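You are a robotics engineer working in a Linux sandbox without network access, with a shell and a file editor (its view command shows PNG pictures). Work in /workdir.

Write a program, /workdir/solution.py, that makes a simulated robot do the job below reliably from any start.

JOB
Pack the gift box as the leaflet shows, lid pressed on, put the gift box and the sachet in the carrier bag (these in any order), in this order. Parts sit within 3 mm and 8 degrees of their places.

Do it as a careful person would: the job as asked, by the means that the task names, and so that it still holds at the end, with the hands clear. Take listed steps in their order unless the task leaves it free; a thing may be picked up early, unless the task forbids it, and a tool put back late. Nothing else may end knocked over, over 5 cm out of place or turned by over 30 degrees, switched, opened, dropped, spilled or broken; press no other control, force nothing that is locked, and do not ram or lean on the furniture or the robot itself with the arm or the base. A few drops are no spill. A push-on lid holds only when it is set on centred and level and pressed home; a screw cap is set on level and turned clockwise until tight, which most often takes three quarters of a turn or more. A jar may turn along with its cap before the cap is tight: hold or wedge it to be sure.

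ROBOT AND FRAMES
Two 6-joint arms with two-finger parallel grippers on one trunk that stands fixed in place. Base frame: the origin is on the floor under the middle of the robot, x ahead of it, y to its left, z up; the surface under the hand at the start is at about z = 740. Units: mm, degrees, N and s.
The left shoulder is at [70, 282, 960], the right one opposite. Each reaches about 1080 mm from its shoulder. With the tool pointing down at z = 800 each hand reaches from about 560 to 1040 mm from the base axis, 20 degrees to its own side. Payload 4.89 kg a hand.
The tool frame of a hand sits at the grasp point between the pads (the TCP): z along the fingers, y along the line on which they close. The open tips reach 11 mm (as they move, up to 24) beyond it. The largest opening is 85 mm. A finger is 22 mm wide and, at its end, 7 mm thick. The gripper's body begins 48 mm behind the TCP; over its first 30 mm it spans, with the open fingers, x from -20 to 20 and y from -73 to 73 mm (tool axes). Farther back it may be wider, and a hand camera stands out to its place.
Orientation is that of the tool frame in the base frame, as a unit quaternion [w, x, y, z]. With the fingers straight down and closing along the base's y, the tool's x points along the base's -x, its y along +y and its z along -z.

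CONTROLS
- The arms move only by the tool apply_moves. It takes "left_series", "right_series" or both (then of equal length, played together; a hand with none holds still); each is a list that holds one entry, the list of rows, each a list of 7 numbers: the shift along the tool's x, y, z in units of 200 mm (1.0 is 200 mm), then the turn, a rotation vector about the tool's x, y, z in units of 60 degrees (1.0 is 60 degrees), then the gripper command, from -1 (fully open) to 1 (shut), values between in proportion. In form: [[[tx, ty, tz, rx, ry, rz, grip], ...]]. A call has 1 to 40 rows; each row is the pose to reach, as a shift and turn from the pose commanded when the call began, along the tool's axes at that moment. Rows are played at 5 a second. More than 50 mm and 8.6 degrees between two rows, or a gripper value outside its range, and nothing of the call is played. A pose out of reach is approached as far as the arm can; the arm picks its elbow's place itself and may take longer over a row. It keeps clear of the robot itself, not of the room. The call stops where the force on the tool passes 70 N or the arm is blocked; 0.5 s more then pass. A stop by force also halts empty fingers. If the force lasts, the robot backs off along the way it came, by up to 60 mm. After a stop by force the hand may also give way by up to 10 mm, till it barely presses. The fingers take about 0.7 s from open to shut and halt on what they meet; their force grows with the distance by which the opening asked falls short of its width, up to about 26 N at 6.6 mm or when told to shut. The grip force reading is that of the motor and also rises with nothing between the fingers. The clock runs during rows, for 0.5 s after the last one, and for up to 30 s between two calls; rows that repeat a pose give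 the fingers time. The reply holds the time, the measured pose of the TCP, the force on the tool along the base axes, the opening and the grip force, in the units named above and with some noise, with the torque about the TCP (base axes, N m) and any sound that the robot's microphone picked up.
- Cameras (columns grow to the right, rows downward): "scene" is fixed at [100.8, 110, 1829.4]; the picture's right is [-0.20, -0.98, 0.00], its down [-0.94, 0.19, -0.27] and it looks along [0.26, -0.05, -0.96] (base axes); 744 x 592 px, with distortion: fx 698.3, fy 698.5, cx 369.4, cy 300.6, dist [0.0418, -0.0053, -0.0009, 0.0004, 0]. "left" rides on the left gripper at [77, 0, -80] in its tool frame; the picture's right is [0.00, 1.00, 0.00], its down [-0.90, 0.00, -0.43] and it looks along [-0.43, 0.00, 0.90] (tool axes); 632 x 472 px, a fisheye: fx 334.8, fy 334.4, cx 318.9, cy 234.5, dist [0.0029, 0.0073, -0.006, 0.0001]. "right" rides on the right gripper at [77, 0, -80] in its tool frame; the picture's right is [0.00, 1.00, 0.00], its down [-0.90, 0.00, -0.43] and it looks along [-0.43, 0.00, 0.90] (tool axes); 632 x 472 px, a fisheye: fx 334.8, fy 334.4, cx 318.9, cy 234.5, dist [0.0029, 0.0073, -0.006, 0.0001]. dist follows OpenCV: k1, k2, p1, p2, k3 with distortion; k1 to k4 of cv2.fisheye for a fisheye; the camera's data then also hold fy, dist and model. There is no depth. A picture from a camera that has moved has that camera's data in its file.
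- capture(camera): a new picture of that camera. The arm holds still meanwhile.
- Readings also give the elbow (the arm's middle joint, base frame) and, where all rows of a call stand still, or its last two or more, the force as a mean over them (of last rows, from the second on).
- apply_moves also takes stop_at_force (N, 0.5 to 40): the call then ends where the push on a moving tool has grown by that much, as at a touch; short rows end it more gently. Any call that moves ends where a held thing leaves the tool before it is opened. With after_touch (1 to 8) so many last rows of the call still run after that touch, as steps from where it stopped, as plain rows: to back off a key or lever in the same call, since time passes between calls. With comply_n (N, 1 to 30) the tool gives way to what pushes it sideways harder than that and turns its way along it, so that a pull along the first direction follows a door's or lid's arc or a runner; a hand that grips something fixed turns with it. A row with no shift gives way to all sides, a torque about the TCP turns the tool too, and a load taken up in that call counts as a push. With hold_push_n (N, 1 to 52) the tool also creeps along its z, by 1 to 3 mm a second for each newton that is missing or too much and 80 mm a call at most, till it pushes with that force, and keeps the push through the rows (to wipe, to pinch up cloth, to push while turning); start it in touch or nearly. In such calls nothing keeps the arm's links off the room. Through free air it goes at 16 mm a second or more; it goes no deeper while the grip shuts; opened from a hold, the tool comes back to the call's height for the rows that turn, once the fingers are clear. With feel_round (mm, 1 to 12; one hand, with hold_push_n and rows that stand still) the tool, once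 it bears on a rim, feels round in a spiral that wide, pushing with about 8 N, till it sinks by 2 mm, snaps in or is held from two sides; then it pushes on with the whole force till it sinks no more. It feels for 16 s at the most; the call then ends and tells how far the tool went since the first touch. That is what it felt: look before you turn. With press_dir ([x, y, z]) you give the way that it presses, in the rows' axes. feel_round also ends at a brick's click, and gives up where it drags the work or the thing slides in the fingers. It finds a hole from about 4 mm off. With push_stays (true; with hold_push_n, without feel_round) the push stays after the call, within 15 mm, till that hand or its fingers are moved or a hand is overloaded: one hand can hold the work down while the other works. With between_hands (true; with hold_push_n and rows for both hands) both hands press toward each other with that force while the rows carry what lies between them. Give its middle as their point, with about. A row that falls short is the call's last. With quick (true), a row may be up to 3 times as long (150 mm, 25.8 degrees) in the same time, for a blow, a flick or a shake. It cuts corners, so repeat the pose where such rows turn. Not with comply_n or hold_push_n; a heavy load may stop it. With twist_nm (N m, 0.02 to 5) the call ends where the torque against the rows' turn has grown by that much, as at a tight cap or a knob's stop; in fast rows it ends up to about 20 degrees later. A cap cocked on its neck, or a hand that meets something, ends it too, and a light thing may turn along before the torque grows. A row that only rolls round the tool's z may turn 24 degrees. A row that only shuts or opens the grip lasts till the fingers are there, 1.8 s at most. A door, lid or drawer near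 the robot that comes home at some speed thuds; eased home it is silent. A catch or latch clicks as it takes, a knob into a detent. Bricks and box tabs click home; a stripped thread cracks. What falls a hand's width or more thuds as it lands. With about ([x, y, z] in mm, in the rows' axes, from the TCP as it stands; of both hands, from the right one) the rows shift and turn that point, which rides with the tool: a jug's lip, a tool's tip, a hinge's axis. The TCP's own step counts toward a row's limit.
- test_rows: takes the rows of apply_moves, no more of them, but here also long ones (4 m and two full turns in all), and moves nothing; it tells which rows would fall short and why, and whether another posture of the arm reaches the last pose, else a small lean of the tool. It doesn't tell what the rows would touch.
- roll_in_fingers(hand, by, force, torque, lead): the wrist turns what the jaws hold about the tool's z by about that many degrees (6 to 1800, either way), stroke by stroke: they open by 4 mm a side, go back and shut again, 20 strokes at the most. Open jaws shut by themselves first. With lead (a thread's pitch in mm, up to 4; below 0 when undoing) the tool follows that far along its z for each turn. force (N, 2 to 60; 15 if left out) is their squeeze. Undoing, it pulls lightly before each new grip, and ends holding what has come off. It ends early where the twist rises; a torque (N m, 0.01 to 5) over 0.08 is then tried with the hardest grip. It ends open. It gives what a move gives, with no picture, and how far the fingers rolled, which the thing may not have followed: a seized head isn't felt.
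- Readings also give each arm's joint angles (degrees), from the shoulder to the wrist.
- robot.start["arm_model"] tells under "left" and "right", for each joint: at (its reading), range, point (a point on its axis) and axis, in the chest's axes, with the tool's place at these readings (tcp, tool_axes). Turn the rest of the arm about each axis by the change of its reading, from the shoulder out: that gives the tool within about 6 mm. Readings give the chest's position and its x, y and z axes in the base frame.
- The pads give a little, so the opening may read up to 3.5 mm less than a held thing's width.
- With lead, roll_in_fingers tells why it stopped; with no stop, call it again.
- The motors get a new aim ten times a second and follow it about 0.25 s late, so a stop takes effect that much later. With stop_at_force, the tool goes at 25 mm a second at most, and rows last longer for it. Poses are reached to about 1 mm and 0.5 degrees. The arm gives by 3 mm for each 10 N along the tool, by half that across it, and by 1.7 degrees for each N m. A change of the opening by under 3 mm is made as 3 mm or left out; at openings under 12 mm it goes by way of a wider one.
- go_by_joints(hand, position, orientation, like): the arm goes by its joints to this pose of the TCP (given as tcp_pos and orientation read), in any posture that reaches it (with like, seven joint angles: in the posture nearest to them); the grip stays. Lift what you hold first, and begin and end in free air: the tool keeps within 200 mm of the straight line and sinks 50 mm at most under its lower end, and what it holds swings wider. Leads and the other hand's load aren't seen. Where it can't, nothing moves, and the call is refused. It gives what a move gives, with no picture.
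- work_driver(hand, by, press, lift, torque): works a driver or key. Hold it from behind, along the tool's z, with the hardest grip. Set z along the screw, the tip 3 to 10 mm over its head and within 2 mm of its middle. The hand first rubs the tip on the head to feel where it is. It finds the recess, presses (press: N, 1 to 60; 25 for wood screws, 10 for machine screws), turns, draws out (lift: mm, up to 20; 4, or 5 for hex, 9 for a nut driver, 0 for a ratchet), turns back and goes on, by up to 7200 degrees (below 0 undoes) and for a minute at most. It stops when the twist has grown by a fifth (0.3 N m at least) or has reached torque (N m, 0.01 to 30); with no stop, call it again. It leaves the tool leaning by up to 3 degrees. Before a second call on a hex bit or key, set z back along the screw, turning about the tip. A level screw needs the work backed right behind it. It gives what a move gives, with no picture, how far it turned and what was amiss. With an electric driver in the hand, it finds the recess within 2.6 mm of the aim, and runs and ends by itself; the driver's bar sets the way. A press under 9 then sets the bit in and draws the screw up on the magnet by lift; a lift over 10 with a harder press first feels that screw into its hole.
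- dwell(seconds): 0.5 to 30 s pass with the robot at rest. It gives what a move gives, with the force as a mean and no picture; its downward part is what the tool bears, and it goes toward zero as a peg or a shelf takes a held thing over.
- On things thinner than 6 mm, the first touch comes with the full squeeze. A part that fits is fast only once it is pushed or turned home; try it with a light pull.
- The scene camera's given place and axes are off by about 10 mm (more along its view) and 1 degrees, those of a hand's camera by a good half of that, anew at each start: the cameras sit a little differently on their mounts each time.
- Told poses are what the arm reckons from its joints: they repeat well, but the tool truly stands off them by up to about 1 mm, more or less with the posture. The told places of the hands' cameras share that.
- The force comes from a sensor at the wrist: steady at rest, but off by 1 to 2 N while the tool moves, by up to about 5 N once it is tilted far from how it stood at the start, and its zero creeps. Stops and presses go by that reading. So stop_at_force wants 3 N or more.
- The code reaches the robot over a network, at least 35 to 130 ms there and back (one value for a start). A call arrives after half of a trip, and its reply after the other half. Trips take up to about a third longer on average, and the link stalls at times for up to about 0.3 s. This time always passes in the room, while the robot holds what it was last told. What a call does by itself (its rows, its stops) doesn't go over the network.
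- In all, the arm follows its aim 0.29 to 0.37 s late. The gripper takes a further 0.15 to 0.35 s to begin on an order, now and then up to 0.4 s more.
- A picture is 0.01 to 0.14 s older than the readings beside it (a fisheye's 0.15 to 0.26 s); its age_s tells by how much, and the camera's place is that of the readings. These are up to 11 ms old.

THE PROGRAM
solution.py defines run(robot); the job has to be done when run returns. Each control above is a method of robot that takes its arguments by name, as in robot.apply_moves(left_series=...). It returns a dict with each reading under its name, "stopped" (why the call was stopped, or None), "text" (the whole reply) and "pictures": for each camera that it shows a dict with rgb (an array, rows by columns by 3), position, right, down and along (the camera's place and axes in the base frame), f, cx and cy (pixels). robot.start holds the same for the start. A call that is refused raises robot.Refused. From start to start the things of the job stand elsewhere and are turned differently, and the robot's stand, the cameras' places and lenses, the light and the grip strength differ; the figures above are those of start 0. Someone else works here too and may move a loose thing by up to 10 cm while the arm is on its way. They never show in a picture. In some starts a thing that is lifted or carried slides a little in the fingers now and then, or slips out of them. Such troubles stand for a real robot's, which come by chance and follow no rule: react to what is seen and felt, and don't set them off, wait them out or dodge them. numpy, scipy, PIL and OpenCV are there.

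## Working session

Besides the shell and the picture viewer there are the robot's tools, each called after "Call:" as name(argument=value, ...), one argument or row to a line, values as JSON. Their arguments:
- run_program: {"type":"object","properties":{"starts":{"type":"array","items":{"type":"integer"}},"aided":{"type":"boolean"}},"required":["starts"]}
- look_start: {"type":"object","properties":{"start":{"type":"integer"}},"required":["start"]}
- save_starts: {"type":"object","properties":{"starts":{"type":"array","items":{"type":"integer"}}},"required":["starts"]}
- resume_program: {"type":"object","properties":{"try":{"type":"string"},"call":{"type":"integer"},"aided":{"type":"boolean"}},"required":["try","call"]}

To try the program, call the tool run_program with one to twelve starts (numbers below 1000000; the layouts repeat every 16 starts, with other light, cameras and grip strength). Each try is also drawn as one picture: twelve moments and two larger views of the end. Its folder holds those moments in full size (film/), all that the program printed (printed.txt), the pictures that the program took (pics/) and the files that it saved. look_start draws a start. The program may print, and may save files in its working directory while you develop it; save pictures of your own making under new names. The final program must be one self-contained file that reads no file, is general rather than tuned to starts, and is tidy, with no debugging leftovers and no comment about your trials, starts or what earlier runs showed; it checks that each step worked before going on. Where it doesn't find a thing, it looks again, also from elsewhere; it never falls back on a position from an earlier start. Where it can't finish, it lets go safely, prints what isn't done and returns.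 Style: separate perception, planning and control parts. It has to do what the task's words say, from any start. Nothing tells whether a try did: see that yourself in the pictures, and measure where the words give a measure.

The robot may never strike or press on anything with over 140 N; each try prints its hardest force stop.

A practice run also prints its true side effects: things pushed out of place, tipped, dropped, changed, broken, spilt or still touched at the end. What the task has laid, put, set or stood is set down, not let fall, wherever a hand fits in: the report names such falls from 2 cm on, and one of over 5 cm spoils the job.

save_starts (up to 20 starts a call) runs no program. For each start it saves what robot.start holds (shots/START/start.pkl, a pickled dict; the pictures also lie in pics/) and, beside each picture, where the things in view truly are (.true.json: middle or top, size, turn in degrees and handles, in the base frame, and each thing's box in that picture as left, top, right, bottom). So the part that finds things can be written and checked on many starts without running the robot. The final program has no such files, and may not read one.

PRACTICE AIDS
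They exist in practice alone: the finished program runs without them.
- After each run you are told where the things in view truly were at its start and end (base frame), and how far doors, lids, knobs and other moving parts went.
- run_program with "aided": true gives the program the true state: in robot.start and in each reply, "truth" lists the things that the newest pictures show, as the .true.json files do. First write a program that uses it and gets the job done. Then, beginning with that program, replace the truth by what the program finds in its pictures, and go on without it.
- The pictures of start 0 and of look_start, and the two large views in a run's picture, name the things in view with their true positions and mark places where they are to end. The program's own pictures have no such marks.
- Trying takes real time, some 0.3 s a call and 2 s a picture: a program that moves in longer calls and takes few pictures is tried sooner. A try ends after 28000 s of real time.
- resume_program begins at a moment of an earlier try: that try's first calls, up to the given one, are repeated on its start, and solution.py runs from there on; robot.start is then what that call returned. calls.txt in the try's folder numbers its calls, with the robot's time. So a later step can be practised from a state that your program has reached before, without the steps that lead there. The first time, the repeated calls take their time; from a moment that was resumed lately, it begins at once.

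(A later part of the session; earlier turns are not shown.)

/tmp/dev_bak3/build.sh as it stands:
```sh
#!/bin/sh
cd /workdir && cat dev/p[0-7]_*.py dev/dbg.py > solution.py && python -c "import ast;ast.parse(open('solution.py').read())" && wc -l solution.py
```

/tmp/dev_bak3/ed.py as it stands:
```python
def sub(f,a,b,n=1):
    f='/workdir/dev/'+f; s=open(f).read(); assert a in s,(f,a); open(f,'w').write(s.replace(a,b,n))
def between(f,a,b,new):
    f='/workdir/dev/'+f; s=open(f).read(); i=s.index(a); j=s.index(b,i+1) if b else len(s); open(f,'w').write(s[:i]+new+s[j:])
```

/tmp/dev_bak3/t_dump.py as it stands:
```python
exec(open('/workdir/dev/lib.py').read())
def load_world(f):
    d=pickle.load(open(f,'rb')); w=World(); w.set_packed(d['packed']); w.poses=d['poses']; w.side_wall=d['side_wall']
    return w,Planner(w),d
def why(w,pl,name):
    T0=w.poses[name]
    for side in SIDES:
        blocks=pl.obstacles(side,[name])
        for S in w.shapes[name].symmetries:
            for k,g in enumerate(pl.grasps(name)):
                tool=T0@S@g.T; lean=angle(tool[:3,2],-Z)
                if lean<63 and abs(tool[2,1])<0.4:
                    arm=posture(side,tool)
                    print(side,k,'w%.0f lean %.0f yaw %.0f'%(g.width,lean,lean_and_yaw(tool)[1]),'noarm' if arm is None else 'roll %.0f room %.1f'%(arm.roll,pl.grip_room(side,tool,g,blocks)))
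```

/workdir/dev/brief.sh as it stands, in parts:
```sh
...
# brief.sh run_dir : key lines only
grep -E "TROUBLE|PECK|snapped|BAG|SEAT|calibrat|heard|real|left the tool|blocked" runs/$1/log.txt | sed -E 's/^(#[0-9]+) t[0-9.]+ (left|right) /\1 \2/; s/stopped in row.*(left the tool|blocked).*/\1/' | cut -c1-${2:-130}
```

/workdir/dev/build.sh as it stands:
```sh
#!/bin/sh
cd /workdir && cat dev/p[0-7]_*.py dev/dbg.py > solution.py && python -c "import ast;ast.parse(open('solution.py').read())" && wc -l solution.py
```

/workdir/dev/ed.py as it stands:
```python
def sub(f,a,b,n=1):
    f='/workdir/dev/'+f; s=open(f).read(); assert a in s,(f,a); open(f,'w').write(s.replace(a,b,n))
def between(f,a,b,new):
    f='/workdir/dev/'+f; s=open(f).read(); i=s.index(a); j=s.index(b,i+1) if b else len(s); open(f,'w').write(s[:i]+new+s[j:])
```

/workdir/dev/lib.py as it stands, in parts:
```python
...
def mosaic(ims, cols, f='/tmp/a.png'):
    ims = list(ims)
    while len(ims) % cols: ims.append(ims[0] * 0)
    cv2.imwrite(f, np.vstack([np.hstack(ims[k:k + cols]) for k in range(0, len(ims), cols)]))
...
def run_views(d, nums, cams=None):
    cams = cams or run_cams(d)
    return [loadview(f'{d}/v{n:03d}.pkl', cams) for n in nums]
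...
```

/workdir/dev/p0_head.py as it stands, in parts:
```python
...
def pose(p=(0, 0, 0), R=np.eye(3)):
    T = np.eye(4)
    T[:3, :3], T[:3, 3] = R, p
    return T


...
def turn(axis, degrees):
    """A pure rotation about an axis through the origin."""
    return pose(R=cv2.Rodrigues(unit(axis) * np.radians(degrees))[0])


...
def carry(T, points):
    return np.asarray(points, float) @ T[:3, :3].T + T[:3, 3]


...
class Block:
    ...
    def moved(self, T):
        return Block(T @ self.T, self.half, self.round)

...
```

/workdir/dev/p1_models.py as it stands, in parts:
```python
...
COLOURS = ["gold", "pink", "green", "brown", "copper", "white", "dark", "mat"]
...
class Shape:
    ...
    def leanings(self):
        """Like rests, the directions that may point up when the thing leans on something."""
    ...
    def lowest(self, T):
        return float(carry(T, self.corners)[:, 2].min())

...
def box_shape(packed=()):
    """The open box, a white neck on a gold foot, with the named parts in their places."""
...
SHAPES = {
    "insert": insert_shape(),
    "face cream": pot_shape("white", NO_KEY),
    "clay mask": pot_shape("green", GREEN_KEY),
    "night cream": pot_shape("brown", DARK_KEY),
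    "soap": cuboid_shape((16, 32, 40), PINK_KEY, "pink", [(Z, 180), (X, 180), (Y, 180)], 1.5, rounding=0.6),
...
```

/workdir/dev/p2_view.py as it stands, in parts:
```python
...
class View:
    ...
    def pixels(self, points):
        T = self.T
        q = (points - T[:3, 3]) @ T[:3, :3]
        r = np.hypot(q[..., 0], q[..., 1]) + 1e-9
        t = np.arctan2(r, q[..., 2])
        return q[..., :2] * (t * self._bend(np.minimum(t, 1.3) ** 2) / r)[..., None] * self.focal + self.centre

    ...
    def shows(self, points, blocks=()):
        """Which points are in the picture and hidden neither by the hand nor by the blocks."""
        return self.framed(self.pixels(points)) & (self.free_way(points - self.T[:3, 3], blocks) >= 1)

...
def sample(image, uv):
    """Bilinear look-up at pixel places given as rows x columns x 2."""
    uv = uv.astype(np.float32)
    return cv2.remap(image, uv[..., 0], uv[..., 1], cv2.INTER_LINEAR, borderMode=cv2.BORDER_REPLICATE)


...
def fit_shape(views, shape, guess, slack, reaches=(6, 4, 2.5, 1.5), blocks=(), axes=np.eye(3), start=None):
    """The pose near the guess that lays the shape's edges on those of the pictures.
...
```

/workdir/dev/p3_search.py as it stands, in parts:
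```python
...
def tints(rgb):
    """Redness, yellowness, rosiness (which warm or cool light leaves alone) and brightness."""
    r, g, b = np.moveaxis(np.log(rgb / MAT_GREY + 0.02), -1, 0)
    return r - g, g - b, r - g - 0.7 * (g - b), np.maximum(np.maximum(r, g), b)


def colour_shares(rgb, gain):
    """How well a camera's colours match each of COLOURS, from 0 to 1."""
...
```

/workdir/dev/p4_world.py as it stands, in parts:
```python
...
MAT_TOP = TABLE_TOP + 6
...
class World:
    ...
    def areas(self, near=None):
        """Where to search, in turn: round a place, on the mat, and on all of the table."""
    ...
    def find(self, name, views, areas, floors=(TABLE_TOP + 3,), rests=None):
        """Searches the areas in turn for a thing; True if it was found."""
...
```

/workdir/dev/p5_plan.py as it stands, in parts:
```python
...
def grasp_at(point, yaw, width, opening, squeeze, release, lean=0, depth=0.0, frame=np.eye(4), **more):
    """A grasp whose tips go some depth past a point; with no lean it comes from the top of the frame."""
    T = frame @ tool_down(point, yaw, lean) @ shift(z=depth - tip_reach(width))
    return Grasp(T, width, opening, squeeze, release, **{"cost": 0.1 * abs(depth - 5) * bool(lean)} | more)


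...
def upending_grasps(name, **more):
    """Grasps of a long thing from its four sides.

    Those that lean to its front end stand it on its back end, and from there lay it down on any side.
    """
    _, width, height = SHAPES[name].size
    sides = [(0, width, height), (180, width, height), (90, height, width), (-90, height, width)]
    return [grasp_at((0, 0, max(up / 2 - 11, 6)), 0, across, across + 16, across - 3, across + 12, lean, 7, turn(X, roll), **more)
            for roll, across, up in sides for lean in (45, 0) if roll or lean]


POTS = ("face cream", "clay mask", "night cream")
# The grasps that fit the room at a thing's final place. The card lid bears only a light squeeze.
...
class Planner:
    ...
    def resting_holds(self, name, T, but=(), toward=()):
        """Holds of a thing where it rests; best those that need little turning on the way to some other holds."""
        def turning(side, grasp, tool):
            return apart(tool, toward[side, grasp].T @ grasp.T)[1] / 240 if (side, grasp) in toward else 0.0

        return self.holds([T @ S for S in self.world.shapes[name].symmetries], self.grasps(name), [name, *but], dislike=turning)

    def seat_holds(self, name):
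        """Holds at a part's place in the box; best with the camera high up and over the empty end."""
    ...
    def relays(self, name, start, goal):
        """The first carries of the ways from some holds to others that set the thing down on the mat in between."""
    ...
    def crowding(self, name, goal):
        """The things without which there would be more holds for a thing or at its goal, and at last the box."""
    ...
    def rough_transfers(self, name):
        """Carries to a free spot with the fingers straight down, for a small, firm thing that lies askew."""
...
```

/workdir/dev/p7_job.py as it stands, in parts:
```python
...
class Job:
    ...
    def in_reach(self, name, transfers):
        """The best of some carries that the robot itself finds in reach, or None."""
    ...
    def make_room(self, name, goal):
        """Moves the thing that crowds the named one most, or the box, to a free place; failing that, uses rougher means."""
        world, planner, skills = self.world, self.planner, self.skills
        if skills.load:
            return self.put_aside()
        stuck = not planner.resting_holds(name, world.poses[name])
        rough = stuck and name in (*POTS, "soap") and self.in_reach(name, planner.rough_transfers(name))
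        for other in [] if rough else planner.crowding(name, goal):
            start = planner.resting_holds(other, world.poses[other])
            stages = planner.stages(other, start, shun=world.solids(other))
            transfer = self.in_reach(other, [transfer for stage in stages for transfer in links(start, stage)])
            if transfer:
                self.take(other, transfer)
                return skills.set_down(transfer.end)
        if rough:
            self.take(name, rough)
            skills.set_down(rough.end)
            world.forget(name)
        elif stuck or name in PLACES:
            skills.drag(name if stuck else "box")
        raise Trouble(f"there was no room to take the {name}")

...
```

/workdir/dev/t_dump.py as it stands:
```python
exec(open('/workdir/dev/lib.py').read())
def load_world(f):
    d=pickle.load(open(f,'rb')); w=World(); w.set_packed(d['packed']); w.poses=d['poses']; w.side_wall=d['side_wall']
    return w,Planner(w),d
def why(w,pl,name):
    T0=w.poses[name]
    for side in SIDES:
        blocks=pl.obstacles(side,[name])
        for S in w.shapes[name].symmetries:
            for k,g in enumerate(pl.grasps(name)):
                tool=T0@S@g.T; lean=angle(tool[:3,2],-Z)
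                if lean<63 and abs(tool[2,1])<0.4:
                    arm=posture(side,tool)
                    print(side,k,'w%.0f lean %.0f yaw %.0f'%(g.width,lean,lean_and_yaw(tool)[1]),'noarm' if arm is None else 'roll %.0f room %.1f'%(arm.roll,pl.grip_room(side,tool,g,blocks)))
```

View /tmp/a.png

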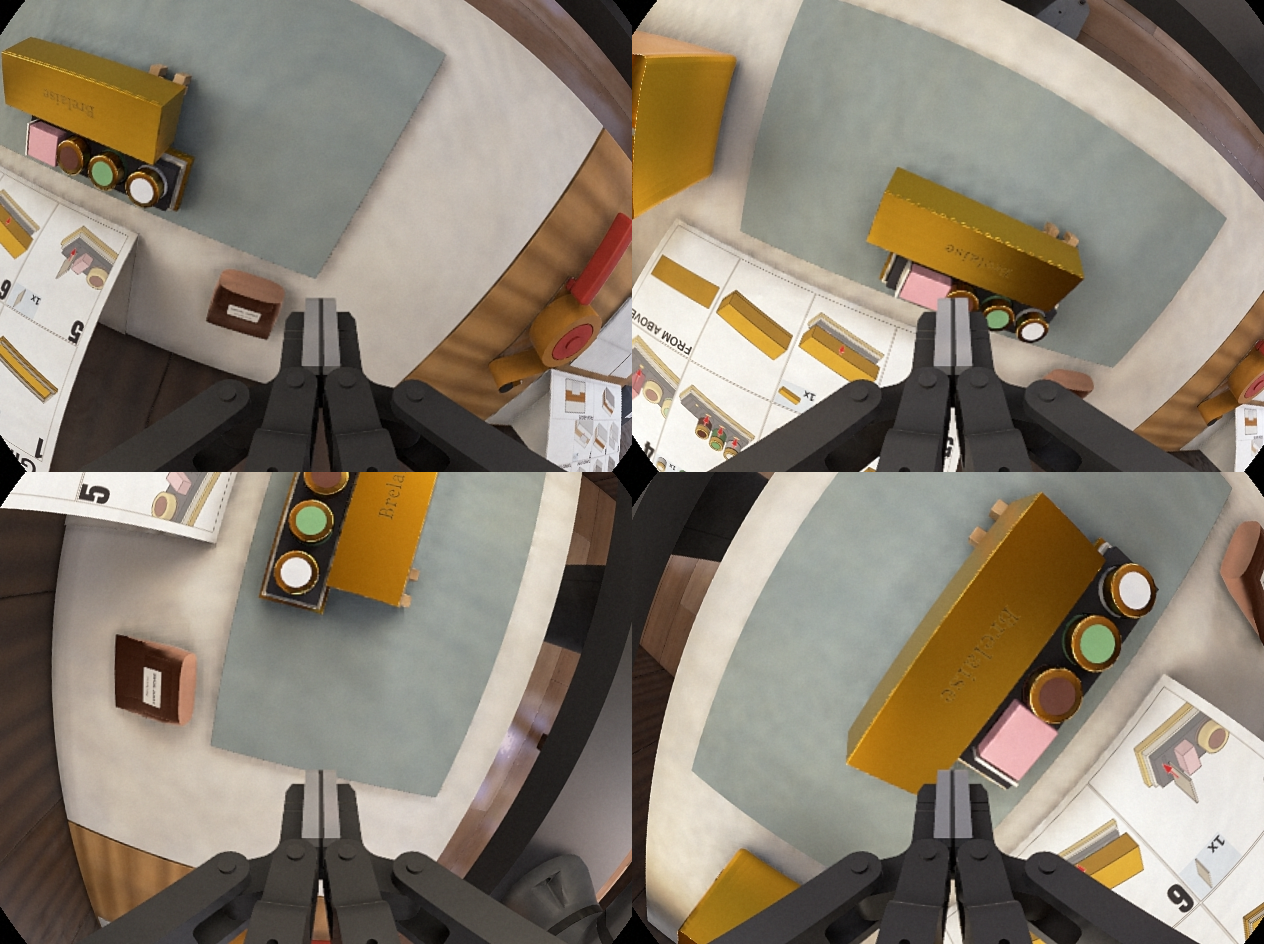

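```bash
cd /workdir && cat > /tmp/e.py <<'E'
exec(open('/workdir/dev/ed.py').read())
sub('p5_plan.py', '''    Those that lean to its front end stand it on its back end, and from there lay it down on any side.
    """
    _, width, height = SHAPES[name].size
    sides = [(0, width, height), (180, width, height), (90, height, width), (-90, height, width)]
    return [grasp_at((0, 0, max(up / 2 - 11, 6)), 0, across, across + 16, across - 3, across + 12, lean, 7, turn(X, roll), **more)
            for roll, across, up in sides for lean in (45, 0) if roll or lean]
''', '''    Those that lean to its front end stand it on its back end, and from there lay it down on any side.
    Those near its ends serve where its middle is crowded.
    """
    length, width, height = SHAPES[name].size
    sides = [(0, width, height), (180, width, height), (90, height, width), (-90, height, width)]
    spots = [(0, 45, 0.2), (0, 0, 0.0), (length / 2 - 10, 0, 6.0), (10 - length / 2, 0, 6.0)]
    return [grasp_at((x, 0, max(up / 2 - 11, 6)), 0, across, across + 16, across - 3, across + 12, lean, 7, turn(X, roll),
                     cost=cost, **more) for roll, across, up in sides for x, lean, cost in spots if roll or lean or x]
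''')
sub('p7_job.py', '''        stuck = not planner.resting_holds(name, world.poses[name])
        rough = stuck and name in (*POTS, "soap") and self.in_reach(name, planner.rough_transfers(name))
        for other in [] if rough else planner.crowding(name, goal):''', '''        perched = world.shapes[name].lowest(world.poses[name]) > MAT_TOP + 15
        stuck = perched or not planner.resting_holds(name, world.poses[name])
        rough = stuck and name in (*POTS, "soap") and self.in_reach(name, planner.rough_transfers(name))
        for other in [] if rough or perched else planner.crowding(name, goal):''')
E
python3 /tmp/e.py && cat > /tmp/t2.py <<'E'
exec(open('/workdir/dev/t_dump.py').read())
w, pl, d = load_world('/workdir/runs/024_start13/w839.pkl')
d='/workdir/runs/024_start13'
nums=[int(f[-7:-4]) for f in sorted(glob.glob(d+'/v*.pkl')) if 803<int(f[-7:-4])<835]
V=run_views(d,nums[:9])
print(w.find('lid',V,w.areas(np.array([438,38,774]))[:2], MAT_TOP + np.arange(0, 50, 12), w.shapes['lid'].rests + w.shapes['lid'].leanings()), w.poses['lid'])
why(w,pl,'lid')
t=time.time()
start=pl.resting_holds('lid',w.poses['lid']); goal=pl.seat_holds('lid')
print(len(start), len(goal), len(pl.relays('lid',start,goal)), time.time()-t)
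E
python3 /tmp/t2.py
```

```text
True [[ -0.01   0.96   0.29 437.91]
 [ -1.    -0.01  -0.    38.52]
 [  0.    -0.29   0.96 774.39]
 [  0.     0.     0.     1.  ]]
left 0 w58 lean 17 yaw -90 roll -65 room -11.6
left 1 w58 lean 47 yaw -97 roll -47 room -8.6
left 2 w58 lean 17 yaw -90 roll -58 room 4.8
left 3 w58 lean 17 yaw -90 roll -72 room -12.7
left 0 w58 lean 17 yaw 90 roll 117 room -6.7
left 1 w58 lean 47 yaw 97 roll 102 room -12.0
left 2 w58 lean 17 yaw 90 roll 108 room -12.7
left 3 w58 lean 17 yaw 90 roll 122 room 4.8
right 0 w58 lean 17 yaw -90 roll 123 room -11.6
right 1 w58 lean 47 yaw -97 roll 116 room -8.6
right 2 w58 lean 17 yaw -90 roll 116 room 4.8
right 3 w58 lean 17 yaw -90 roll 128 room -12.7
right 0 w58 lean 17 yaw 90 roll -58 room -6.7
right 1 w58 lean 47 yaw 97 roll -43 room -12.0
right 2 w58 lean 17 yaw 90 roll -52 room -12.7
right 3 w58 lean 17 yaw 90 roll -64 room 4.8
4 2 12 3.7230167388916016
```

```bash
cd /workdir && python3 dev/t_plan.py "[16,20,27]" 2>&1 | tail -32 | cut -c1-150; sh dev/build.sh
```

```text
0 22s ins L(c0.2)|fac L(c0.3)|cla L(c0.4)|nig L(c0.5)|soa R(c0.1)|tag R(c0.7)|lid L(c0.3)|box R(c0.9)|sac L>365,2,T99(c7.7) L>365,2,T0(c3.4 lean 54/44
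4 32s ins R(c0.2)|fac L>377,192,T0(c0.2 lean 15/30) L(c-0.1)|cla L(c-0.1)|nig L(c-0.1)|soa L(c-0.1)|tag R(c0.6)|lid L(c0.4)|box R(c0.8)|sac R(c0.8)
11 77s ins R(c0.2)|fac L(c0.5)|cla L>351,-77,T0(c0.5 lean 19/30) R(c-0.1)|nig L>351,-77,T89(c6.2) L>351,-77,T0(c2.2 lean 44/44) R(c-0.1)|soa R(c-0.1)|
2335 solution.py
```

Call:
run_program(
  starts=[96,97,98,99,100,101,102,103],
  aided=true,
)

```text
start 96: the program ran to its end; ended at 724 s after 403 calls; force stops 0; side effects: none; picture: runs/025_start96/film.png
truly, at the start (base frame, mm): gift box middle [488.0, 34.0, 755.0], turned -88.0 degrees; black box insert middle [408.0, 32.0, 758.0], turned -88.0 degrees; mini face cream pot middle [375.0, 288.0, 766.0], turned 140.0 degrees; mini clay mask pot middle [403.0, 352.0, 766.0], turned -93.0 degrees; mini night cream pot middle [313.0, 206.0, 766.0], turned 148.0 degrees; pink guest soap middle [529.0, 174.0, 766.0], turned -165.0 degrees; small thank-you tag middle [398.0, 176.0, 766.0], turned -88.0 degrees; gold box lid middle [297.0, -2.0, 767.0], turned -78.0 degrees; carrier bag middle [431.0, -322.0, 802.0]; sachet middle [616.0, 324.0, 752.0], turned -113.0 degrees; lip balm leaflet middle [639.0, 75.0, 1480.0], turned -90.0 degrees; travel set leaflet middle [744.0, 75.0, 1480.0], turned -90.0 degrees; gift box leaflet middle [667.0, -30.0, 873.0], turned -91.0 degrees
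truly, at the end (base frame, mm): gold box lid middle [432.0, -341.0, 770.0], turned -90.0 degrees; carrier bag middle [433.0, -324.0, 802.0]; sachet middle [435.0, -228.0, 788.0], turned -180.0 degrees; red tape gun middle [440.0, 727.0, 769.0], turned 10.0 degrees
truly, parts that move: white carton right bottom flap turns from 90 (shut) to 0 (open) degrees: -0 at the start, -0 to -0 on the way, -0 at the end
The job is done.

start 97: the program ran to its end; ended at 474 s after 240 calls; force stops 0; side effects: none; picture: runs/025_start97/film.png
truly, at the start (base frame, mm): gift box middle [532.0, 3.0, 755.0], turned -89.0 degrees; black box insert middle [461.0, -62.0, 758.0], turned 90.0 degrees; mini face cream pot middle [367.0, 268.0, 766.0], turned 140.0 degrees; mini clay mask pot middle [325.0, 169.0, 766.0], turned 8.0 degrees; mini night cream pot middle [554.0, 165.0, 766.0], turned 36.0 degrees; pink guest soap middle [391.0, 84.0, 766.0], turned -153.0 degrees; small thank-you tag middle [445.0, 146.0, 766.0], turned -89.0 degrees; gold box lid middle [349.0, -65.0, 767.0], turned 82.0 degrees; carrier bag middle [481.0, -372.0, 802.0]; sachet middle [657.0, 295.0, 752.0], turned -105.0 degrees; lip balm leaflet middle [689.0, 25.0, 1480.0], turned -90.0 degrees
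truly, at the end (base frame, mm): gift box middle [532.0, 3.0, 755.0], turned -89.0 degrees; black box insert middle [532.0, 4.0, 762.0], turned 91.0 degrees; mini face cream pot middle [486.0, 2.0, 766.0], turned 178.0 degrees; mini clay mask pot middle [325.0, 169.0, 766.0], turned 8.0 degrees; mini night cream pot middle [554.0, 165.0, 766.0], turned 36.0 degrees; pink guest soap middle [391.0, 84.0, 766.0], turned -153.0 degrees; small thank-you tag middle [445.0, 146.0, 766.0], turned -89.0 degrees; gold box lid middle [349.0, -65.0, 767.0], turned 82.0 degrees; carrier bag middle [481.0, -372.0, 802.0]; sachet middle [657.0, 295.0, 752.0], turned -105.0 degrees; red tape gun middle [490.0, 677.0, 769.0], turned 10.0 degrees
truly, parts that move: white carton right bottom flap turns from 90 (shut) to 0 (open) degrees: -0 at the start, -0 to -0 on the way, -0 at the end; white carton back bottom flap turns from 90 (shut) to 0 (open) degrees: 0 at the start, 0 to 0 on the way, 0 at the end; white carton right wall turns from 90 (shut) to 0 (open) degrees: 2 at the start, 2 to 2 on the way, 2 at the end
Trying to pack the face cream: the box is not where it was.
Trying to pack the face cream: the box is not where it was.
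Trying to pack the face cream: the box is not where it was.
Trying to pack the face cream: the box is not where it was.
Trying to pack the face cream: the box is not where it was.
Trying to pack the face cream: the box is not where it was.
Trying to pack the face cream: the box is not where it was.
Trying to pack the face cream: the box is not where it was.
Not done: pack the face cream, pack the clay mask, pack the night cream, pack the soap, pack the tag, pack the lid, press the lid on, put the box into the bag, put the sachet into the bag

start 98: the program ran to its end; ended at 703 s after 406 calls; force stops 0; side effects: none; picture: runs/025_start98/film.png
truly, at the start (base frame, mm): gift box middle [613.0, -43.0, 755.0], turned -96.0 degrees; black box insert middle [511.0, 18.0, 758.0], turned -90.0 degrees; mini face cream pot middle [588.0, 379.0, 764.0], turned -148.0 degrees; mini clay mask pot middle [368.0, 152.0, 763.0], turned 99.0 degrees; mini night cream pot middle [438.0, 256.0, 766.0], turned 146.0 degrees; pink guest soap middle [387.0, 279.0, 766.0], turned -155.0 degrees; small thank-you tag middle [506.0, 163.0, 766.0], turned -90.0 degrees; gold box lid middle [428.0, 18.0, 767.0], turned -90.0 degrees; carrier bag middle [531.0, -322.0, 802.0]; sachet middle [620.0, 245.0, 794.0], turned 61.0 degrees; lip balm leaflet middle [739.0, 75.0, 1480.0], turned -90.0 degrees
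truly, at the end (base frame, mm): gift box middle [533.0, -341.0, 749.0], turned -89.0 degrees; black box insert middle [533.0, -340.0, 756.0], turned -90.0 degrees; mini face cream pot middle [532.0, -274.0, 764.0], turned -112.0 degrees; mini clay mask pot middle [532.0, -316.0, 764.0], turned 115.0 degrees; gold box lid middle [532.0, -341.0, 771.0], turned -89.0 degrees; carrier bag middle [534.0, -321.0, 802.0]; sachet middle [534.0, -225.0, 788.0], turned 1.0 degrees; red tape gun middle [540.0, 727.0, 769.0], turned 10.0 degrees
Trying to put the sachet into the bag: what the hand held has slipped out.
The job is done.

start 99: the program ran to its end; ended at 609 s after 348 calls; force stops 0; side effects: none; picture: runs/025_start99/film.png
truly, at the start (base frame, mm): gift box middle [601.0, -104.0, 755.0], turned 83.0 degrees; black box insert middle [504.0, -123.0, 758.0], turned -92.0 degrees; mini face cream pot middle [388.0, 38.0, 766.0], turned 48.0 degrees; mini clay mask pot middle [530.0, 159.0, 766.0], turned 30.0 degrees; mini night cream pot middle [443.0, 99.0, 766.0], turned -102.0 degrees; pink guest soap middle [599.0, 65.0, 766.0], turned 64.0 degrees; small thank-you tag middle [503.0, 22.0, 766.0], turned -92.0 degrees; gold box lid middle [382.0, -151.0, 767.0], turned -102.0 degrees; carrier bag middle [531.0, -472.0, 802.0]; sachet middle [614.0, 175.0, 794.0], turned -86.0 degrees; lip balm leaflet middle [738.0, -75.0, 1480.0], turned -90.0 degrees
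truly, at the end (base frame, mm): gift box middle [532.0, -491.0, 749.0], turned 90.0 degrees; black box insert middle [531.0, -490.0, 756.0], turned -90.0 degrees; mini face cream pot middle [531.0, -425.0, 764.0], turned 58.0 degrees; mini clay mask pot middle [531.0, -467.0, 764.0], turned 60.0 degrees; mini night cream pot middle [531.0, -509.0, 764.0], turned -97.0 degrees; pink guest soap middle [531.0, -545.0, 764.0], turned 90.0 degrees; small thank-you tag middle [532.0, -568.0, 764.0], turned -180.0 degrees; gold box lid middle [532.0, -491.0, 770.0], turned -90.0 degrees; carrier bag middle [534.0, -472.0, 802.0]; sachet middle [534.0, -377.0, 788.0], turned -179.0 degrees; red tape gun middle [540.0, 577.0, 769.0], turned 10.0 degrees
truly, parts that move: white carton right bottom flap turns from 90 (shut) to 0 (open) degrees: -0 at the start, -0 to -0 on the way, -0 at the end; white carton back bottom flap turns from 90 (shut) to 0 (open) degrees: 0 at the start, 0 to 0 on the way, 0 at the end; white carton right wall turns from 90 (shut) to 0 (open) degrees: 2 at the start, 2 to 2 on the way, 2 at the end; white carton back wall turns from 90 (shut) to 0 (open) degrees: 178 at the start, 178 to 178 on the way, 178 at the end
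The job is done.

start 100: the program ran to its end; ended at 2265 s after 961 calls; force stops 0; side effects: none; picture: runs/025_start100/film.png
truly, at the start (base frame, mm): gift box middle [542.0, -48.0, 755.0], turned -90.0 degrees; black box insert middle [457.0, -72.0, 758.0], turned 82.0 degrees; mini face cream pot middle [323.0, 246.0, 763.0], turned 156.0 degrees; mini clay mask pot middle [554.0, 89.0, 766.0], turned 160.0 degrees; mini night cream pot middle [484.0, 159.0, 766.0], turned -98.0 degrees; pink guest soap middle [475.0, 44.0, 766.0], turned 117.0 degrees; small thank-you tag middle [457.0, 97.0, 766.0], turned -90.0 degrees; gold box lid middle [336.0, -126.0, 766.0], turned 82.0 degrees; carrier bag middle [481.0, -372.0, 802.0]; sachet middle [512.0, 254.0, 794.0], turned 148.0 degrees; lip balm leaflet middle [689.0, 25.0, 1480.0], turned -90.0 degrees
truly, at the end (base frame, mm): gift box middle [518.0, -74.0, 755.0], turned -95.0 degrees; black box insert middle [518.0, -75.0, 762.0], turned 85.0 degrees; mini face cream pot middle [377.0, 44.0, 766.0], turned 50.0 degrees; mini clay mask pot middle [558.0, 110.0, 766.0], turned 172.0 degrees; mini night cream pot middle [484.0, 159.0, 766.0], turned -98.0 degrees; pink guest soap middle [493.0, 54.0, 766.0], turned 119.0 degrees; small thank-you tag middle [457.0, 97.0, 766.0], turned -90.0 degrees; gold box lid middle [335.0, -126.0, 766.0], turned 83.0 degrees; carrier bag middle [481.0, -372.0, 802.0]; sachet middle [512.0, 254.0, 794.0], turned 148.0 degrees; red tape gun middle [490.0, 677.0, 769.0], turned 10.0 degrees; white carton right bottom flap middle [389.0, 908.0, 744.0], turned to -0.0 degrees (shut 90.0, open 0.0); white carton back bottom flap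 middle [385.0, 944.0, 751.0], turned to 0.0 degrees (shut 90.0, open 0.0); white carton right wall middle [471.0, 908.0, 744.0], turned to 2.0 degrees (shut 90.0, open 0.0)
truly, parts that move: white carton right bottom flap turns from 90 (shut) to 0 (open) degrees: -0 at the start, -0 to -0 on the way, -0 at the end; white carton back bottom flap turns from 90 (shut) to 0 (open) degrees: 0 at the start, 0 to 0 on the way, 0 at the end; white carton right wall turns from 90 (shut) to 0 (open) degrees: 2 at the start, 2 to 2 on the way, 2 at the end
Trying to pack the insert: the insert is not where it was.
Trying to pack the insert: the insert does not go into its place.
Trying to pack the insert: the insert is not seen in its place.
Trying to pack the insert: the insert is not where it was.
Trying to pack the insert: the insert is not where it was.
Trying to pack the insert: the fingers did not get hold of the insert.
Trying to pack the face cream: the box is not where it was.
Trying to pack the face cream: the box is not where it was.
Trying to pack the face cream: the face cream does not go into its place.
Trying to pack the face cream: the face cream does not go into its place.
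Trying to pack the face cream: the face cream does not go into its place.
Trying to pack the face cream: the face cream does not go into its place.
Trying to pack the face cream: the face cream does not go into its place.
Trying to pack the face cream: the face cream does not go into its place.
Not done: pack the face cream, pack the clay mask, pack the night cream, pack the soap, pack the tag, pack the lid, press the lid on, put the box into the bag, put the sachet into the bag

start 101: the program ran to its end; ended at 1260 s after 584 calls; force stops 0; side effects: none; picture: runs/025_start101/film.png
truly, at the start (base frame, mm): gift box middle [497.0, 5.0, 755.0], turned 81.0 degrees; black box insert middle [388.0, -39.0, 758.0], turned -93.0 degrees; mini face cream pot middle [334.0, 337.0, 760.0], turned -135.0 degrees; mini clay mask pot middle [518.0, 175.0, 766.0], turned 166.0 degrees; mini night cream pot middle [284.0, 253.0, 766.0], turned -40.0 degrees; pink guest soap middle [536.0, 300.0, 766.0], turned -108.0 degrees; small thank-you tag middle [390.0, 106.0, 766.0], turned -93.0 degrees; gold box lid middle [286.0, -127.0, 767.0], turned -95.0 degrees; carrier bag middle [431.0, -372.0, 802.0]; sachet middle [424.0, 297.0, 794.0], turned 152.0 degrees; lip balm leaflet middle [639.0, 25.0, 1480.0], turned -90.0 degrees
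truly, at the end (base frame, mm): gold box lid middle [432.0, -390.0, 770.0], turned 91.0 degrees; carrier bag middle [435.0, -372.0, 802.0]; sachet middle [435.0, -277.0, 788.0], turned -180.0 degrees; red tape gun middle [440.0, 677.0, 769.0], turned 10.0 degrees
truly, parts that move: white carton right bottom flap turns from 90 (shut) to 0 (open) degrees: -0 at the start, -0 to -0 on the way, -0 at the end; white carton back bottom flap turns from 90 (shut) to 0 (open) degrees: 0 at the start, 0 to 0 on the way, 0 at the end; white carton right wall turns from 90 (shut) to 0 (open) degrees: 2 at the start, 2 to 2 on the way, 2 at the end; white carton back wall turns from 90 (shut) to 0 (open) degrees: 178 at the start, 178 to 178 on the way, 178 at the end
Trying to pack the night cream: the night cream does not go into its place.
Trying to pack the night cream: something is in the way of the night cream.
Trying to pack the night cream: something is in the way of the night cream.
Trying to pack the night cream: something is in the way of the night cream.
Trying to pack the night cream: something is in the way of the night cream.
Trying to pack the night cream: the night cream is not where it was.
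The job is done.

start 102: the program ran to its end; ended at 777 s after 432 calls; force stops 0; side effects: none; picture: runs/025_start102/film.png
truly, at the start (base frame, mm): gift box middle [535.0, 2.0, 755.0], turned -92.0 degrees; black box insert middle [455.0, 5.0, 758.0], turned -92.0 degrees; mini face cream pot middle [325.0, 274.0, 763.0], turned 98.0 degrees; mini clay mask pot middle [340.0, 153.0, 766.0], turned -61.0 degrees; mini night cream pot middle [520.0, 154.0, 766.0], turned -68.0 degrees; pink guest soap middle [397.0, 135.0, 766.0], turned 41.0 degrees; small thank-you tag middle [455.0, 150.0, 766.0], turned -92.0 degrees; gold box lid middle [372.0, 8.0, 767.0], turned -92.0 degrees; carrier bag middle [481.0, -322.0, 802.0]; sachet middle [518.0, 340.0, 794.0], turned -119.0 degrees; lip balm leaflet middle [689.0, 75.0, 1480.0], turned -90.0 degrees; gift box leaflet middle [724.0, -36.0, 873.0], turned -90.0 degrees
truly, at the end (base frame, mm): gift box middle [482.0, -341.0, 749.0], turned -90.0 degrees; gold box lid middle [482.0, -341.0, 770.0], turned -90.0 degrees; carrier bag middle [484.0, -323.0, 802.0]; sachet middle [486.0, -229.0, 788.0], turned 180.0 degrees; red tape gun middle [490.0, 727.0, 769.0], turned 10.0 degrees
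truly, parts that move: white carton right bottom flap turns from 90 (shut) to 0 (open) degrees: -0 at the start, -0 to -0 on the way, -0 at the end
Trying to put the sachet into the bag: the bag is not where it was.
The job is done.

start 103: the program ran to its end; ended at 783 s after 424 calls; force stops 0; side effects: none; picture: runs/025_start103/film.png
truly, at the start (base frame, mm): gift box middle [533.0, 9.0, 755.0], turned 95.0 degrees; black box insert middle [465.0, -40.0, 758.0], turned -88.0 degrees; mini face cream pot middle [457.0, 285.0, 766.0], turned -119.0 degrees; mini clay mask pot middle [316.0, 257.0, 763.0], turned -148.0 degrees; mini night cream pot middle [385.0, 323.0, 763.0], turned 9.0 degrees; pink guest soap middle [350.0, 193.0, 766.0], turned -149.0 degrees; small thank-you tag middle [455.0, 104.0, 766.0], turned -88.0 degrees; gold box lid middle [365.0, -77.0, 767.0], turned 110.0 degrees; carrier bag middle [481.0, -372.0, 802.0]; sachet middle [574.0, 310.0, 794.0], turned -175.0 degrees; lip balm leaflet middle [689.0, 25.0, 1480.0], turned -90.0 degrees
truly, at the end (base frame, mm): gift box middle [483.0, -390.0, 749.0], turned 90.0 degrees; gold box lid middle [482.0, -391.0, 771.0], turned 91.0 degrees; carrier bag middle [483.0, -372.0, 802.0]; sachet middle [482.0, -278.0, 788.0], turned 1.0 degrees; red tape gun middle [490.0, 677.0, 769.0], turned 10.0 degrees
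truly, parts that move: white carton right bottom flap turns from 90 (shut) to 0 (open) degrees: -0 at the start, -0 to -0 on the way, -0 at the end; white carton back bottom flap turns from 90 (shut) to 0 (open) degrees: 0 at the start, 0 to 0 on the way, 0 at the end; white carton right wall turns from 90 (shut) to 0 (open) degrees: 2 at the start, 2 to 2 on the way, 2 at the end
Trying to pack the face cream: the face cream is not where it was.
The job is done.
```

```bash
cd /workdir && for s in 96 97 98 99 100 101 102 103; do grep -E "^calibrat" runs/025_start$s/log.txt | sed -E 's/array//g; s/\[0\.\] //' | cut -c1-170; done; n=$(grep -n "pack the face cream 0" runs/025_start97/log.txt | cut -d: -f1); sed -n "$((n-25)),$((n+45))p" runs/025_start97/log.txt | sed 's/np.float64//g' | cut -c1-170
```

```text
calibration starts 1 support 0.86
calibrated left [ 2.28 -5.69  8.3  -0.03  0.09 -0.11] [1.51 1.53 1.76] [([0.3, 0.2, 0.3]), ([0.4, 0.7, 0.1])]
calibration starts 1 support 0.92
calibrated right [ 1.54 -4.92  4.36  0.53  0.17  0.15] [1.69 1.73 2.01] [([ 0.7, -0.5,  0. ]), ([ 0.7,  0. , -0.1])]
calibration starts 1 support 0.88
calibrated left [ 5.9  -4.87  1.01 -0.44  0.49  0.33] [1.12 1.11 1.19] [([-0.2,  1. ,  0. ]), ([-0.3,  0.9, -0.4])]
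calibration starts 1 support 0.85
calibrated right [ 1.15 -5.38  0.4   0.68  0.25 -0.63] [1.58 1.53 1.64] [([1.3, 0.2, 0. ]), ([ 1.1, -0.1, -0.1])]
calibration starts 1 support 0.88
calibrated left [-1.14  1.46  8.54 -0.02  0.01 -0.23] [1.22 1.23 1.33] [([ 0.5,  0.8, -0.2]), ([ 0.6,  0.4, -0.1])]
calibration starts 1 support 0.88
calibrated right [ 1.03 -1.91 -1.98 -0.35 -0.36 -0.15] [1.42 1.32 1.4 ] [([-0.7,  1.1, -0.1]), ([-0.4,  1. , -0.1])]
calibration starts 1 support 0.94
calibrated left [  1.88  -2.21 -14.55   0.07   0.73   0.05] [1.05 1.06 1.2 ] [([-0.6,  0.5,  0.1]), ([-0. ,  0.4,  0.2])]
calibration starts 1 support 0.95
calibrated right [-3.   -0.86 -4.23 -0.31 -0.6  -0.07] [1.23 1.26 1.45] [([-0.4, -0.1,  0.1]), ([ 0.2, -0. , -0.1])]
calibration starts 1 support 0.89
calibrated left [ 5.36 -1.69  9.54  0.12 -0.17  0.08] [1.09 1.03 1.1 ] [([-0. , -0.7,  0.1]), ([ 0.1, -0.3, -0.1])]
calibration starts 1 support 0.92
calibrated right [-2.04  6.76 -9.48 -0.58 -0.67  0.33] [1.44 1.42 1.58] [([ 0.2, -1.5, -0. ]), ([ 0.3, -0.9, -0.1])]
calibration starts 1 support 0.92
calibrated left [-0.18  0.93  2.38  0.15 -0.17 -0.49] [1.22 1.19 1.32] [([-0.5,  0. , -0. ]), ([ 0.1,  0.4, -0.2])]
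calibration starts 1 support 0.92
calibrated right [ 1.06  5.99 -0.34 -0.08  0.38 -0.26] [1.09 1.07 1.18] [([-0.9, -0.2,  0. ]), ([-0.2, -0.1, -0.1])]
calibration starts 1 support 0.88
calibrated left [-4.77  6.62  6.98  0.46  0.35  0.33] [1.22 1.26 1.43] [([-0.6,  0.1,  0.1]), ([-0.6, -0.4, -0.2])]
calibration starts 1 support 0.87
calibrated right [ 2.37  1.12 -2.6  -0.05 -0.04  0.19] [1.53 1.56 1.86] [([-1. ,  0.3,  0.1]), ([-1. , -0.2,  0. ])]
calibration starts 4 support 0.88
calibrated left [  4.42  -2.75 -14.85   0.39   0.28  -0.05] [0.93 0.89 1.  ] [([ 0.1, -0.1,  0.2]), ([ 0.7, -0.1,  0.1])]
calibration starts 1 support 0.89
calibrated right [-0.03  5.48  0.22 -0.24  0.38  0.08] [1.03 1.03 1.15] [([-0.3, -0.3,  0.1]), ([ 0.3, -0.4,  0.1])]
#94 t180.8 right  [462.6, -64.4, 781.9] F [0.0, 0.1, 0.4] w 6.4 35.6  
TRUTH insert [461.0, -61.0, 758.0] -> [461.0, -62.0, 783.0] 0
#95 t182.6 right  [461.7, -64.7, 806.9] F [0.4, 0.3, -0.2] w 6.4 36.5  
insert lifted, error [ 0.2  -0.    0.07  0.   -0.23 -0.  ]
#97 t185.0 right  [532.7, 0.7, 854.7] F [-0.5, 0.1, 0.1] w 6.4 36.5  
#98 capture right None
insert in hand [-0.9  -0.13  0.26 -0.06 -0.55 -0.25] s 0.69 328
box refit 1 [(0.95), (0.95)] 152 col 1.00 moved [0.11 0.07 0.03] err [ 1.2 -0.  -0. ] tilt 0.0
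box newest 0.95 152
#99 t187.0 right  [533.3, 0.6, 806.4] F [0.3, 0.2, 0.4] w 6.4 35.8  
#100 capture right None
insert in hand [ 0.26  0.04 -0.05  0.06  0.33  0.06] s 0.63 330
box refit 2 [(0.94), (0.94)] 285 col 1.00 moved [0.17 0.   0.08] err [ 1.4 -0.   0.1] tilt 0.0
box newest 0.90 134
TRUTH insert [532.0, 3.0, 783.0] -> [533.0, 3.0, 778.0] 0
#101 t188.5 right  [533.9, -0.0, 802.2] F [0.1, 0.4, 0.4] w 6.4 36.0  
#102 t189.7 right  [532.4, -0.2, 803.1] F [0.3, 0.6, 0.2] w 6.4 36.0  
TRUTH insert [531.0, 3.0, 779.0] -> [532.0, 4.0, 762.0] 0
#103 t192.5 right {'stop_at_force': 4.5} [533.3, 0.5, 786.0] F [0.2, 0.2, 1.8] M [-0.01, 0.0, -0.02] w 6.4 36.0 stopped in row 11 (right hand): the force on the tool chan
insert PECK 0 0 short 0.2
#104 t194.1 right  [533.3, 0.5, 786.0] F [0.7, 0.0, 0.5] w 24.1 0.1  
#105 t196.4 right  [534.1, 0.8, 841.2] F [0.1, 0.2, -0.1] w 24.1 0.0  
#106 t198.4 right  [534.0, 0.8, 841.2] F [0.0, 0.3, 0.0] w 70.5 0.0  
#107 capture right None
insert SEAT [ 0.38  0.01  0.16 -0.35 -0.35  0.1 ] rise 0.8 s 0.90 341 col 0.88
===== pack the face cream 0 
face cream transfers 2 [('left', -0.1, True), ('right', 1.1, True)]
#109 t204.8 right  [310.2, -403.9, 1069.9] F [0.3, 0.0, 0.1] w 70.5 0.1  
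#113 t209.6 left  [354.2, 263.4, 877.5] F [-0.1, 0.4, 0.5] w 85.2 0.0  
#114 capture left None
face cream refit 1 [(0.85), (0.77)] 141 col 0.92 moved [ 0.61 -0.13 -0.26] err [-0.6  0.2 -0.2] tilt 0.0
face cream newest 0.78 141
#115 t211.6 left  [354.1, 263.4, 877.5] F [-0.1, 0.3, 0.2] w 52.4 0.1  
#117 t217.6 left  [366.3, 268.0, 871.1] F [0.1, -0.1, 0.0] w 52.4 0.0  
#118 capture left None
face cream refit 2 [(0.8), (0.77)] 280 col 0.93 moved [-0.12 -0.32  0.14] err [-0.7 -0.1 -0. ] tilt 0.0
face cream newest 0.72 139
#119 t219.8 left  [366.4, 267.8, 825.6] F [0.0, -0.2, -0.1] w 52.4 0.0  
#120 capture left None
face cream refit 3 [(0.81), (0.77)] 420 col 0.94 moved [ 0.2  -0.21  0.14] err [-0.5 -0.3  0.1] tilt 0.0
face cream newest 0.75 141
#121 t222.8 left {'stop_at_force': 6} [366.2, 267.8, 796.4] F [-0.2, -0.1, 0.1] M [0.02, -0.02, 0.01] w 52.4 0.1  
#122 t224.3 left  [366.3, 267.8, 796.4] F [-0.3, -0.5, 0.0] w 33.5 19.9  
TRUTH face cream [367.0, 268.0, 766.0] -> [367.0, 268.0, 791.0] 0
#123 t226.1 left  [366.3, 267.9, 821.0] F [0.0, 0.6, -0.7] w 33.5 19.8  
face cream lifted, error [-0.13  0.    0.4  -0.    0.06  0.  ]
#125 t231.7 left  [533.1, -63.6, 878.4] F [-0.1, 0.5, -1.0] w 33.5 19.8  
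#126 capture left None
face cream in hand [ 0.31 -0.1  -1.02  0.25  0.29 -0.02] s 0.76 101
box refit 1 [(0.84), (0.83)] 348 col 0.13 moved [-1.21  1.42 -0.09] err [-0.2  1.6 -0.1] tilt 0.0
TROUBLE the box is not where it was w126.pkl
===== pack the face cream 1 recover
#127 t234.4 left {'stop_at_force': 8} [532.9, -63.4, 910.3] F [-0.3, -0.2, -0.7] M [0.03, -0.02, 0.0] w 33.5 19.7  
#129 t236.3 left  [538.2, -27.3, 883.2] F [-0.7, -0.4, -0.8] w 33.5 20.1  
#130 capture left None
#132 t241.7 left  [516.1, 2.7, 884.0] F [0.0, -0.1, -0.2] w 33.5 19.3  
#133 capture left None
#135 t246.9 left  [538.9, 34.6, 882.1] F [-0.3, -0.1, -0.3] w 33.5 20.2  
#136 capture left None
proposals 2
proposals 8
box refit 3 [(0.89), (0.89)] 1119 col 0.81 moved [-0.07 -0.03  0.1 ] err [-0.9  1.4 -0.2] tilt 0.0
===== pack the face cream 1 
face cream transfers 1 [('left', -0.3, True)]
#139 t257.0 left  [532.7, -49.5, 878.2] F [0.0, 0.5, -0.6] w 33.5 19.8  
#140 t259.6 left  [532.5, -61.5, 878.8] F [-0.1, 0.5, -1.0] w 33.5 20.2  
#141 capture left None
face cream in hand [ 0.11 -0.01 -0.17  0.05 -0.11 -0.01] s 0.77 100
box refit 1 [(0.87), (0.87)] 349 col 0.19 moved [ 0.26 -0.03  0.12] err [-0.6  1.4 -0. ] tilt 0.0
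TROUBLE the box is not where it was w141.pkl
===== pack the face cream 2 recover
```

```bash
cd /workdir && cat > /tmp/t2.py <<'E'
exec(open('/workdir/dev/t_dump.py').read())
d='/workdir/runs/025_start97'
V=run_views(d,[126,130,133,136])
w, pl, dd = load_world(d+'/w126.pkl')
T=pose([531.8,4.6,755])@turn(Z,-89)
sh=box_shape(['insert'])
f=fit_shape(V[:1],sh,T,[3,3,1,1,1,3]); T=f.T; print(f.support)
for v in V:
    pts=carry(T,sh.paints[:,:3]); seen=v.shows(pts,[b.moved(T) for b in sh.blinds])
    rgb=sample(v.raw,v.pixels(pts)[None])[0]; s=colour_shares(rgb,v.camera.gain)
    for c in set(sh.paints[:,6].astype(int)):
        m=seen&(sh.paints[:,6]==c)
        print(COLOURS[c], m.sum(), s[m,c].mean().round(2), np.median(rgb[m],0), np.median(np.array(tints(rgb[m]*v.camera.gain)),1))
mosaic([v.rgb[...,::-1] for v in V],2)
E
python3 /tmp/t2.py
```

```text
0.5321330079676483
white 12 0.01 [81.33 65.98 49.64] [ 0.21  0.19  0.07 -0.47]
dark 84 0.67 [44.51 38.07 36.43] [ 0.15 -0.05  0.18 -1.04]
white 28 0.51 [165.51 141.45 106.92] [0.17 0.12 0.07 0.23]
dark 98 0.5 [62.34 53.97 51.45] [ 0.14 -0.02  0.13 -0.72]
white 15 1.0 [174.07 157.31 136.28] [0.11 0.06 0.06 0.28]
dark 100 0.87 [58.19 49.94 49.98] [ 0.14 -0.07  0.19 -0.79]
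white 12 1.0 [197.24 178.33 153.78] [0.11 0.06 0.06 0.4 ]
dark 93 0.51 [59.27 49.75 46.58] [ 0.16 -0.    0.12 -0.77]
```

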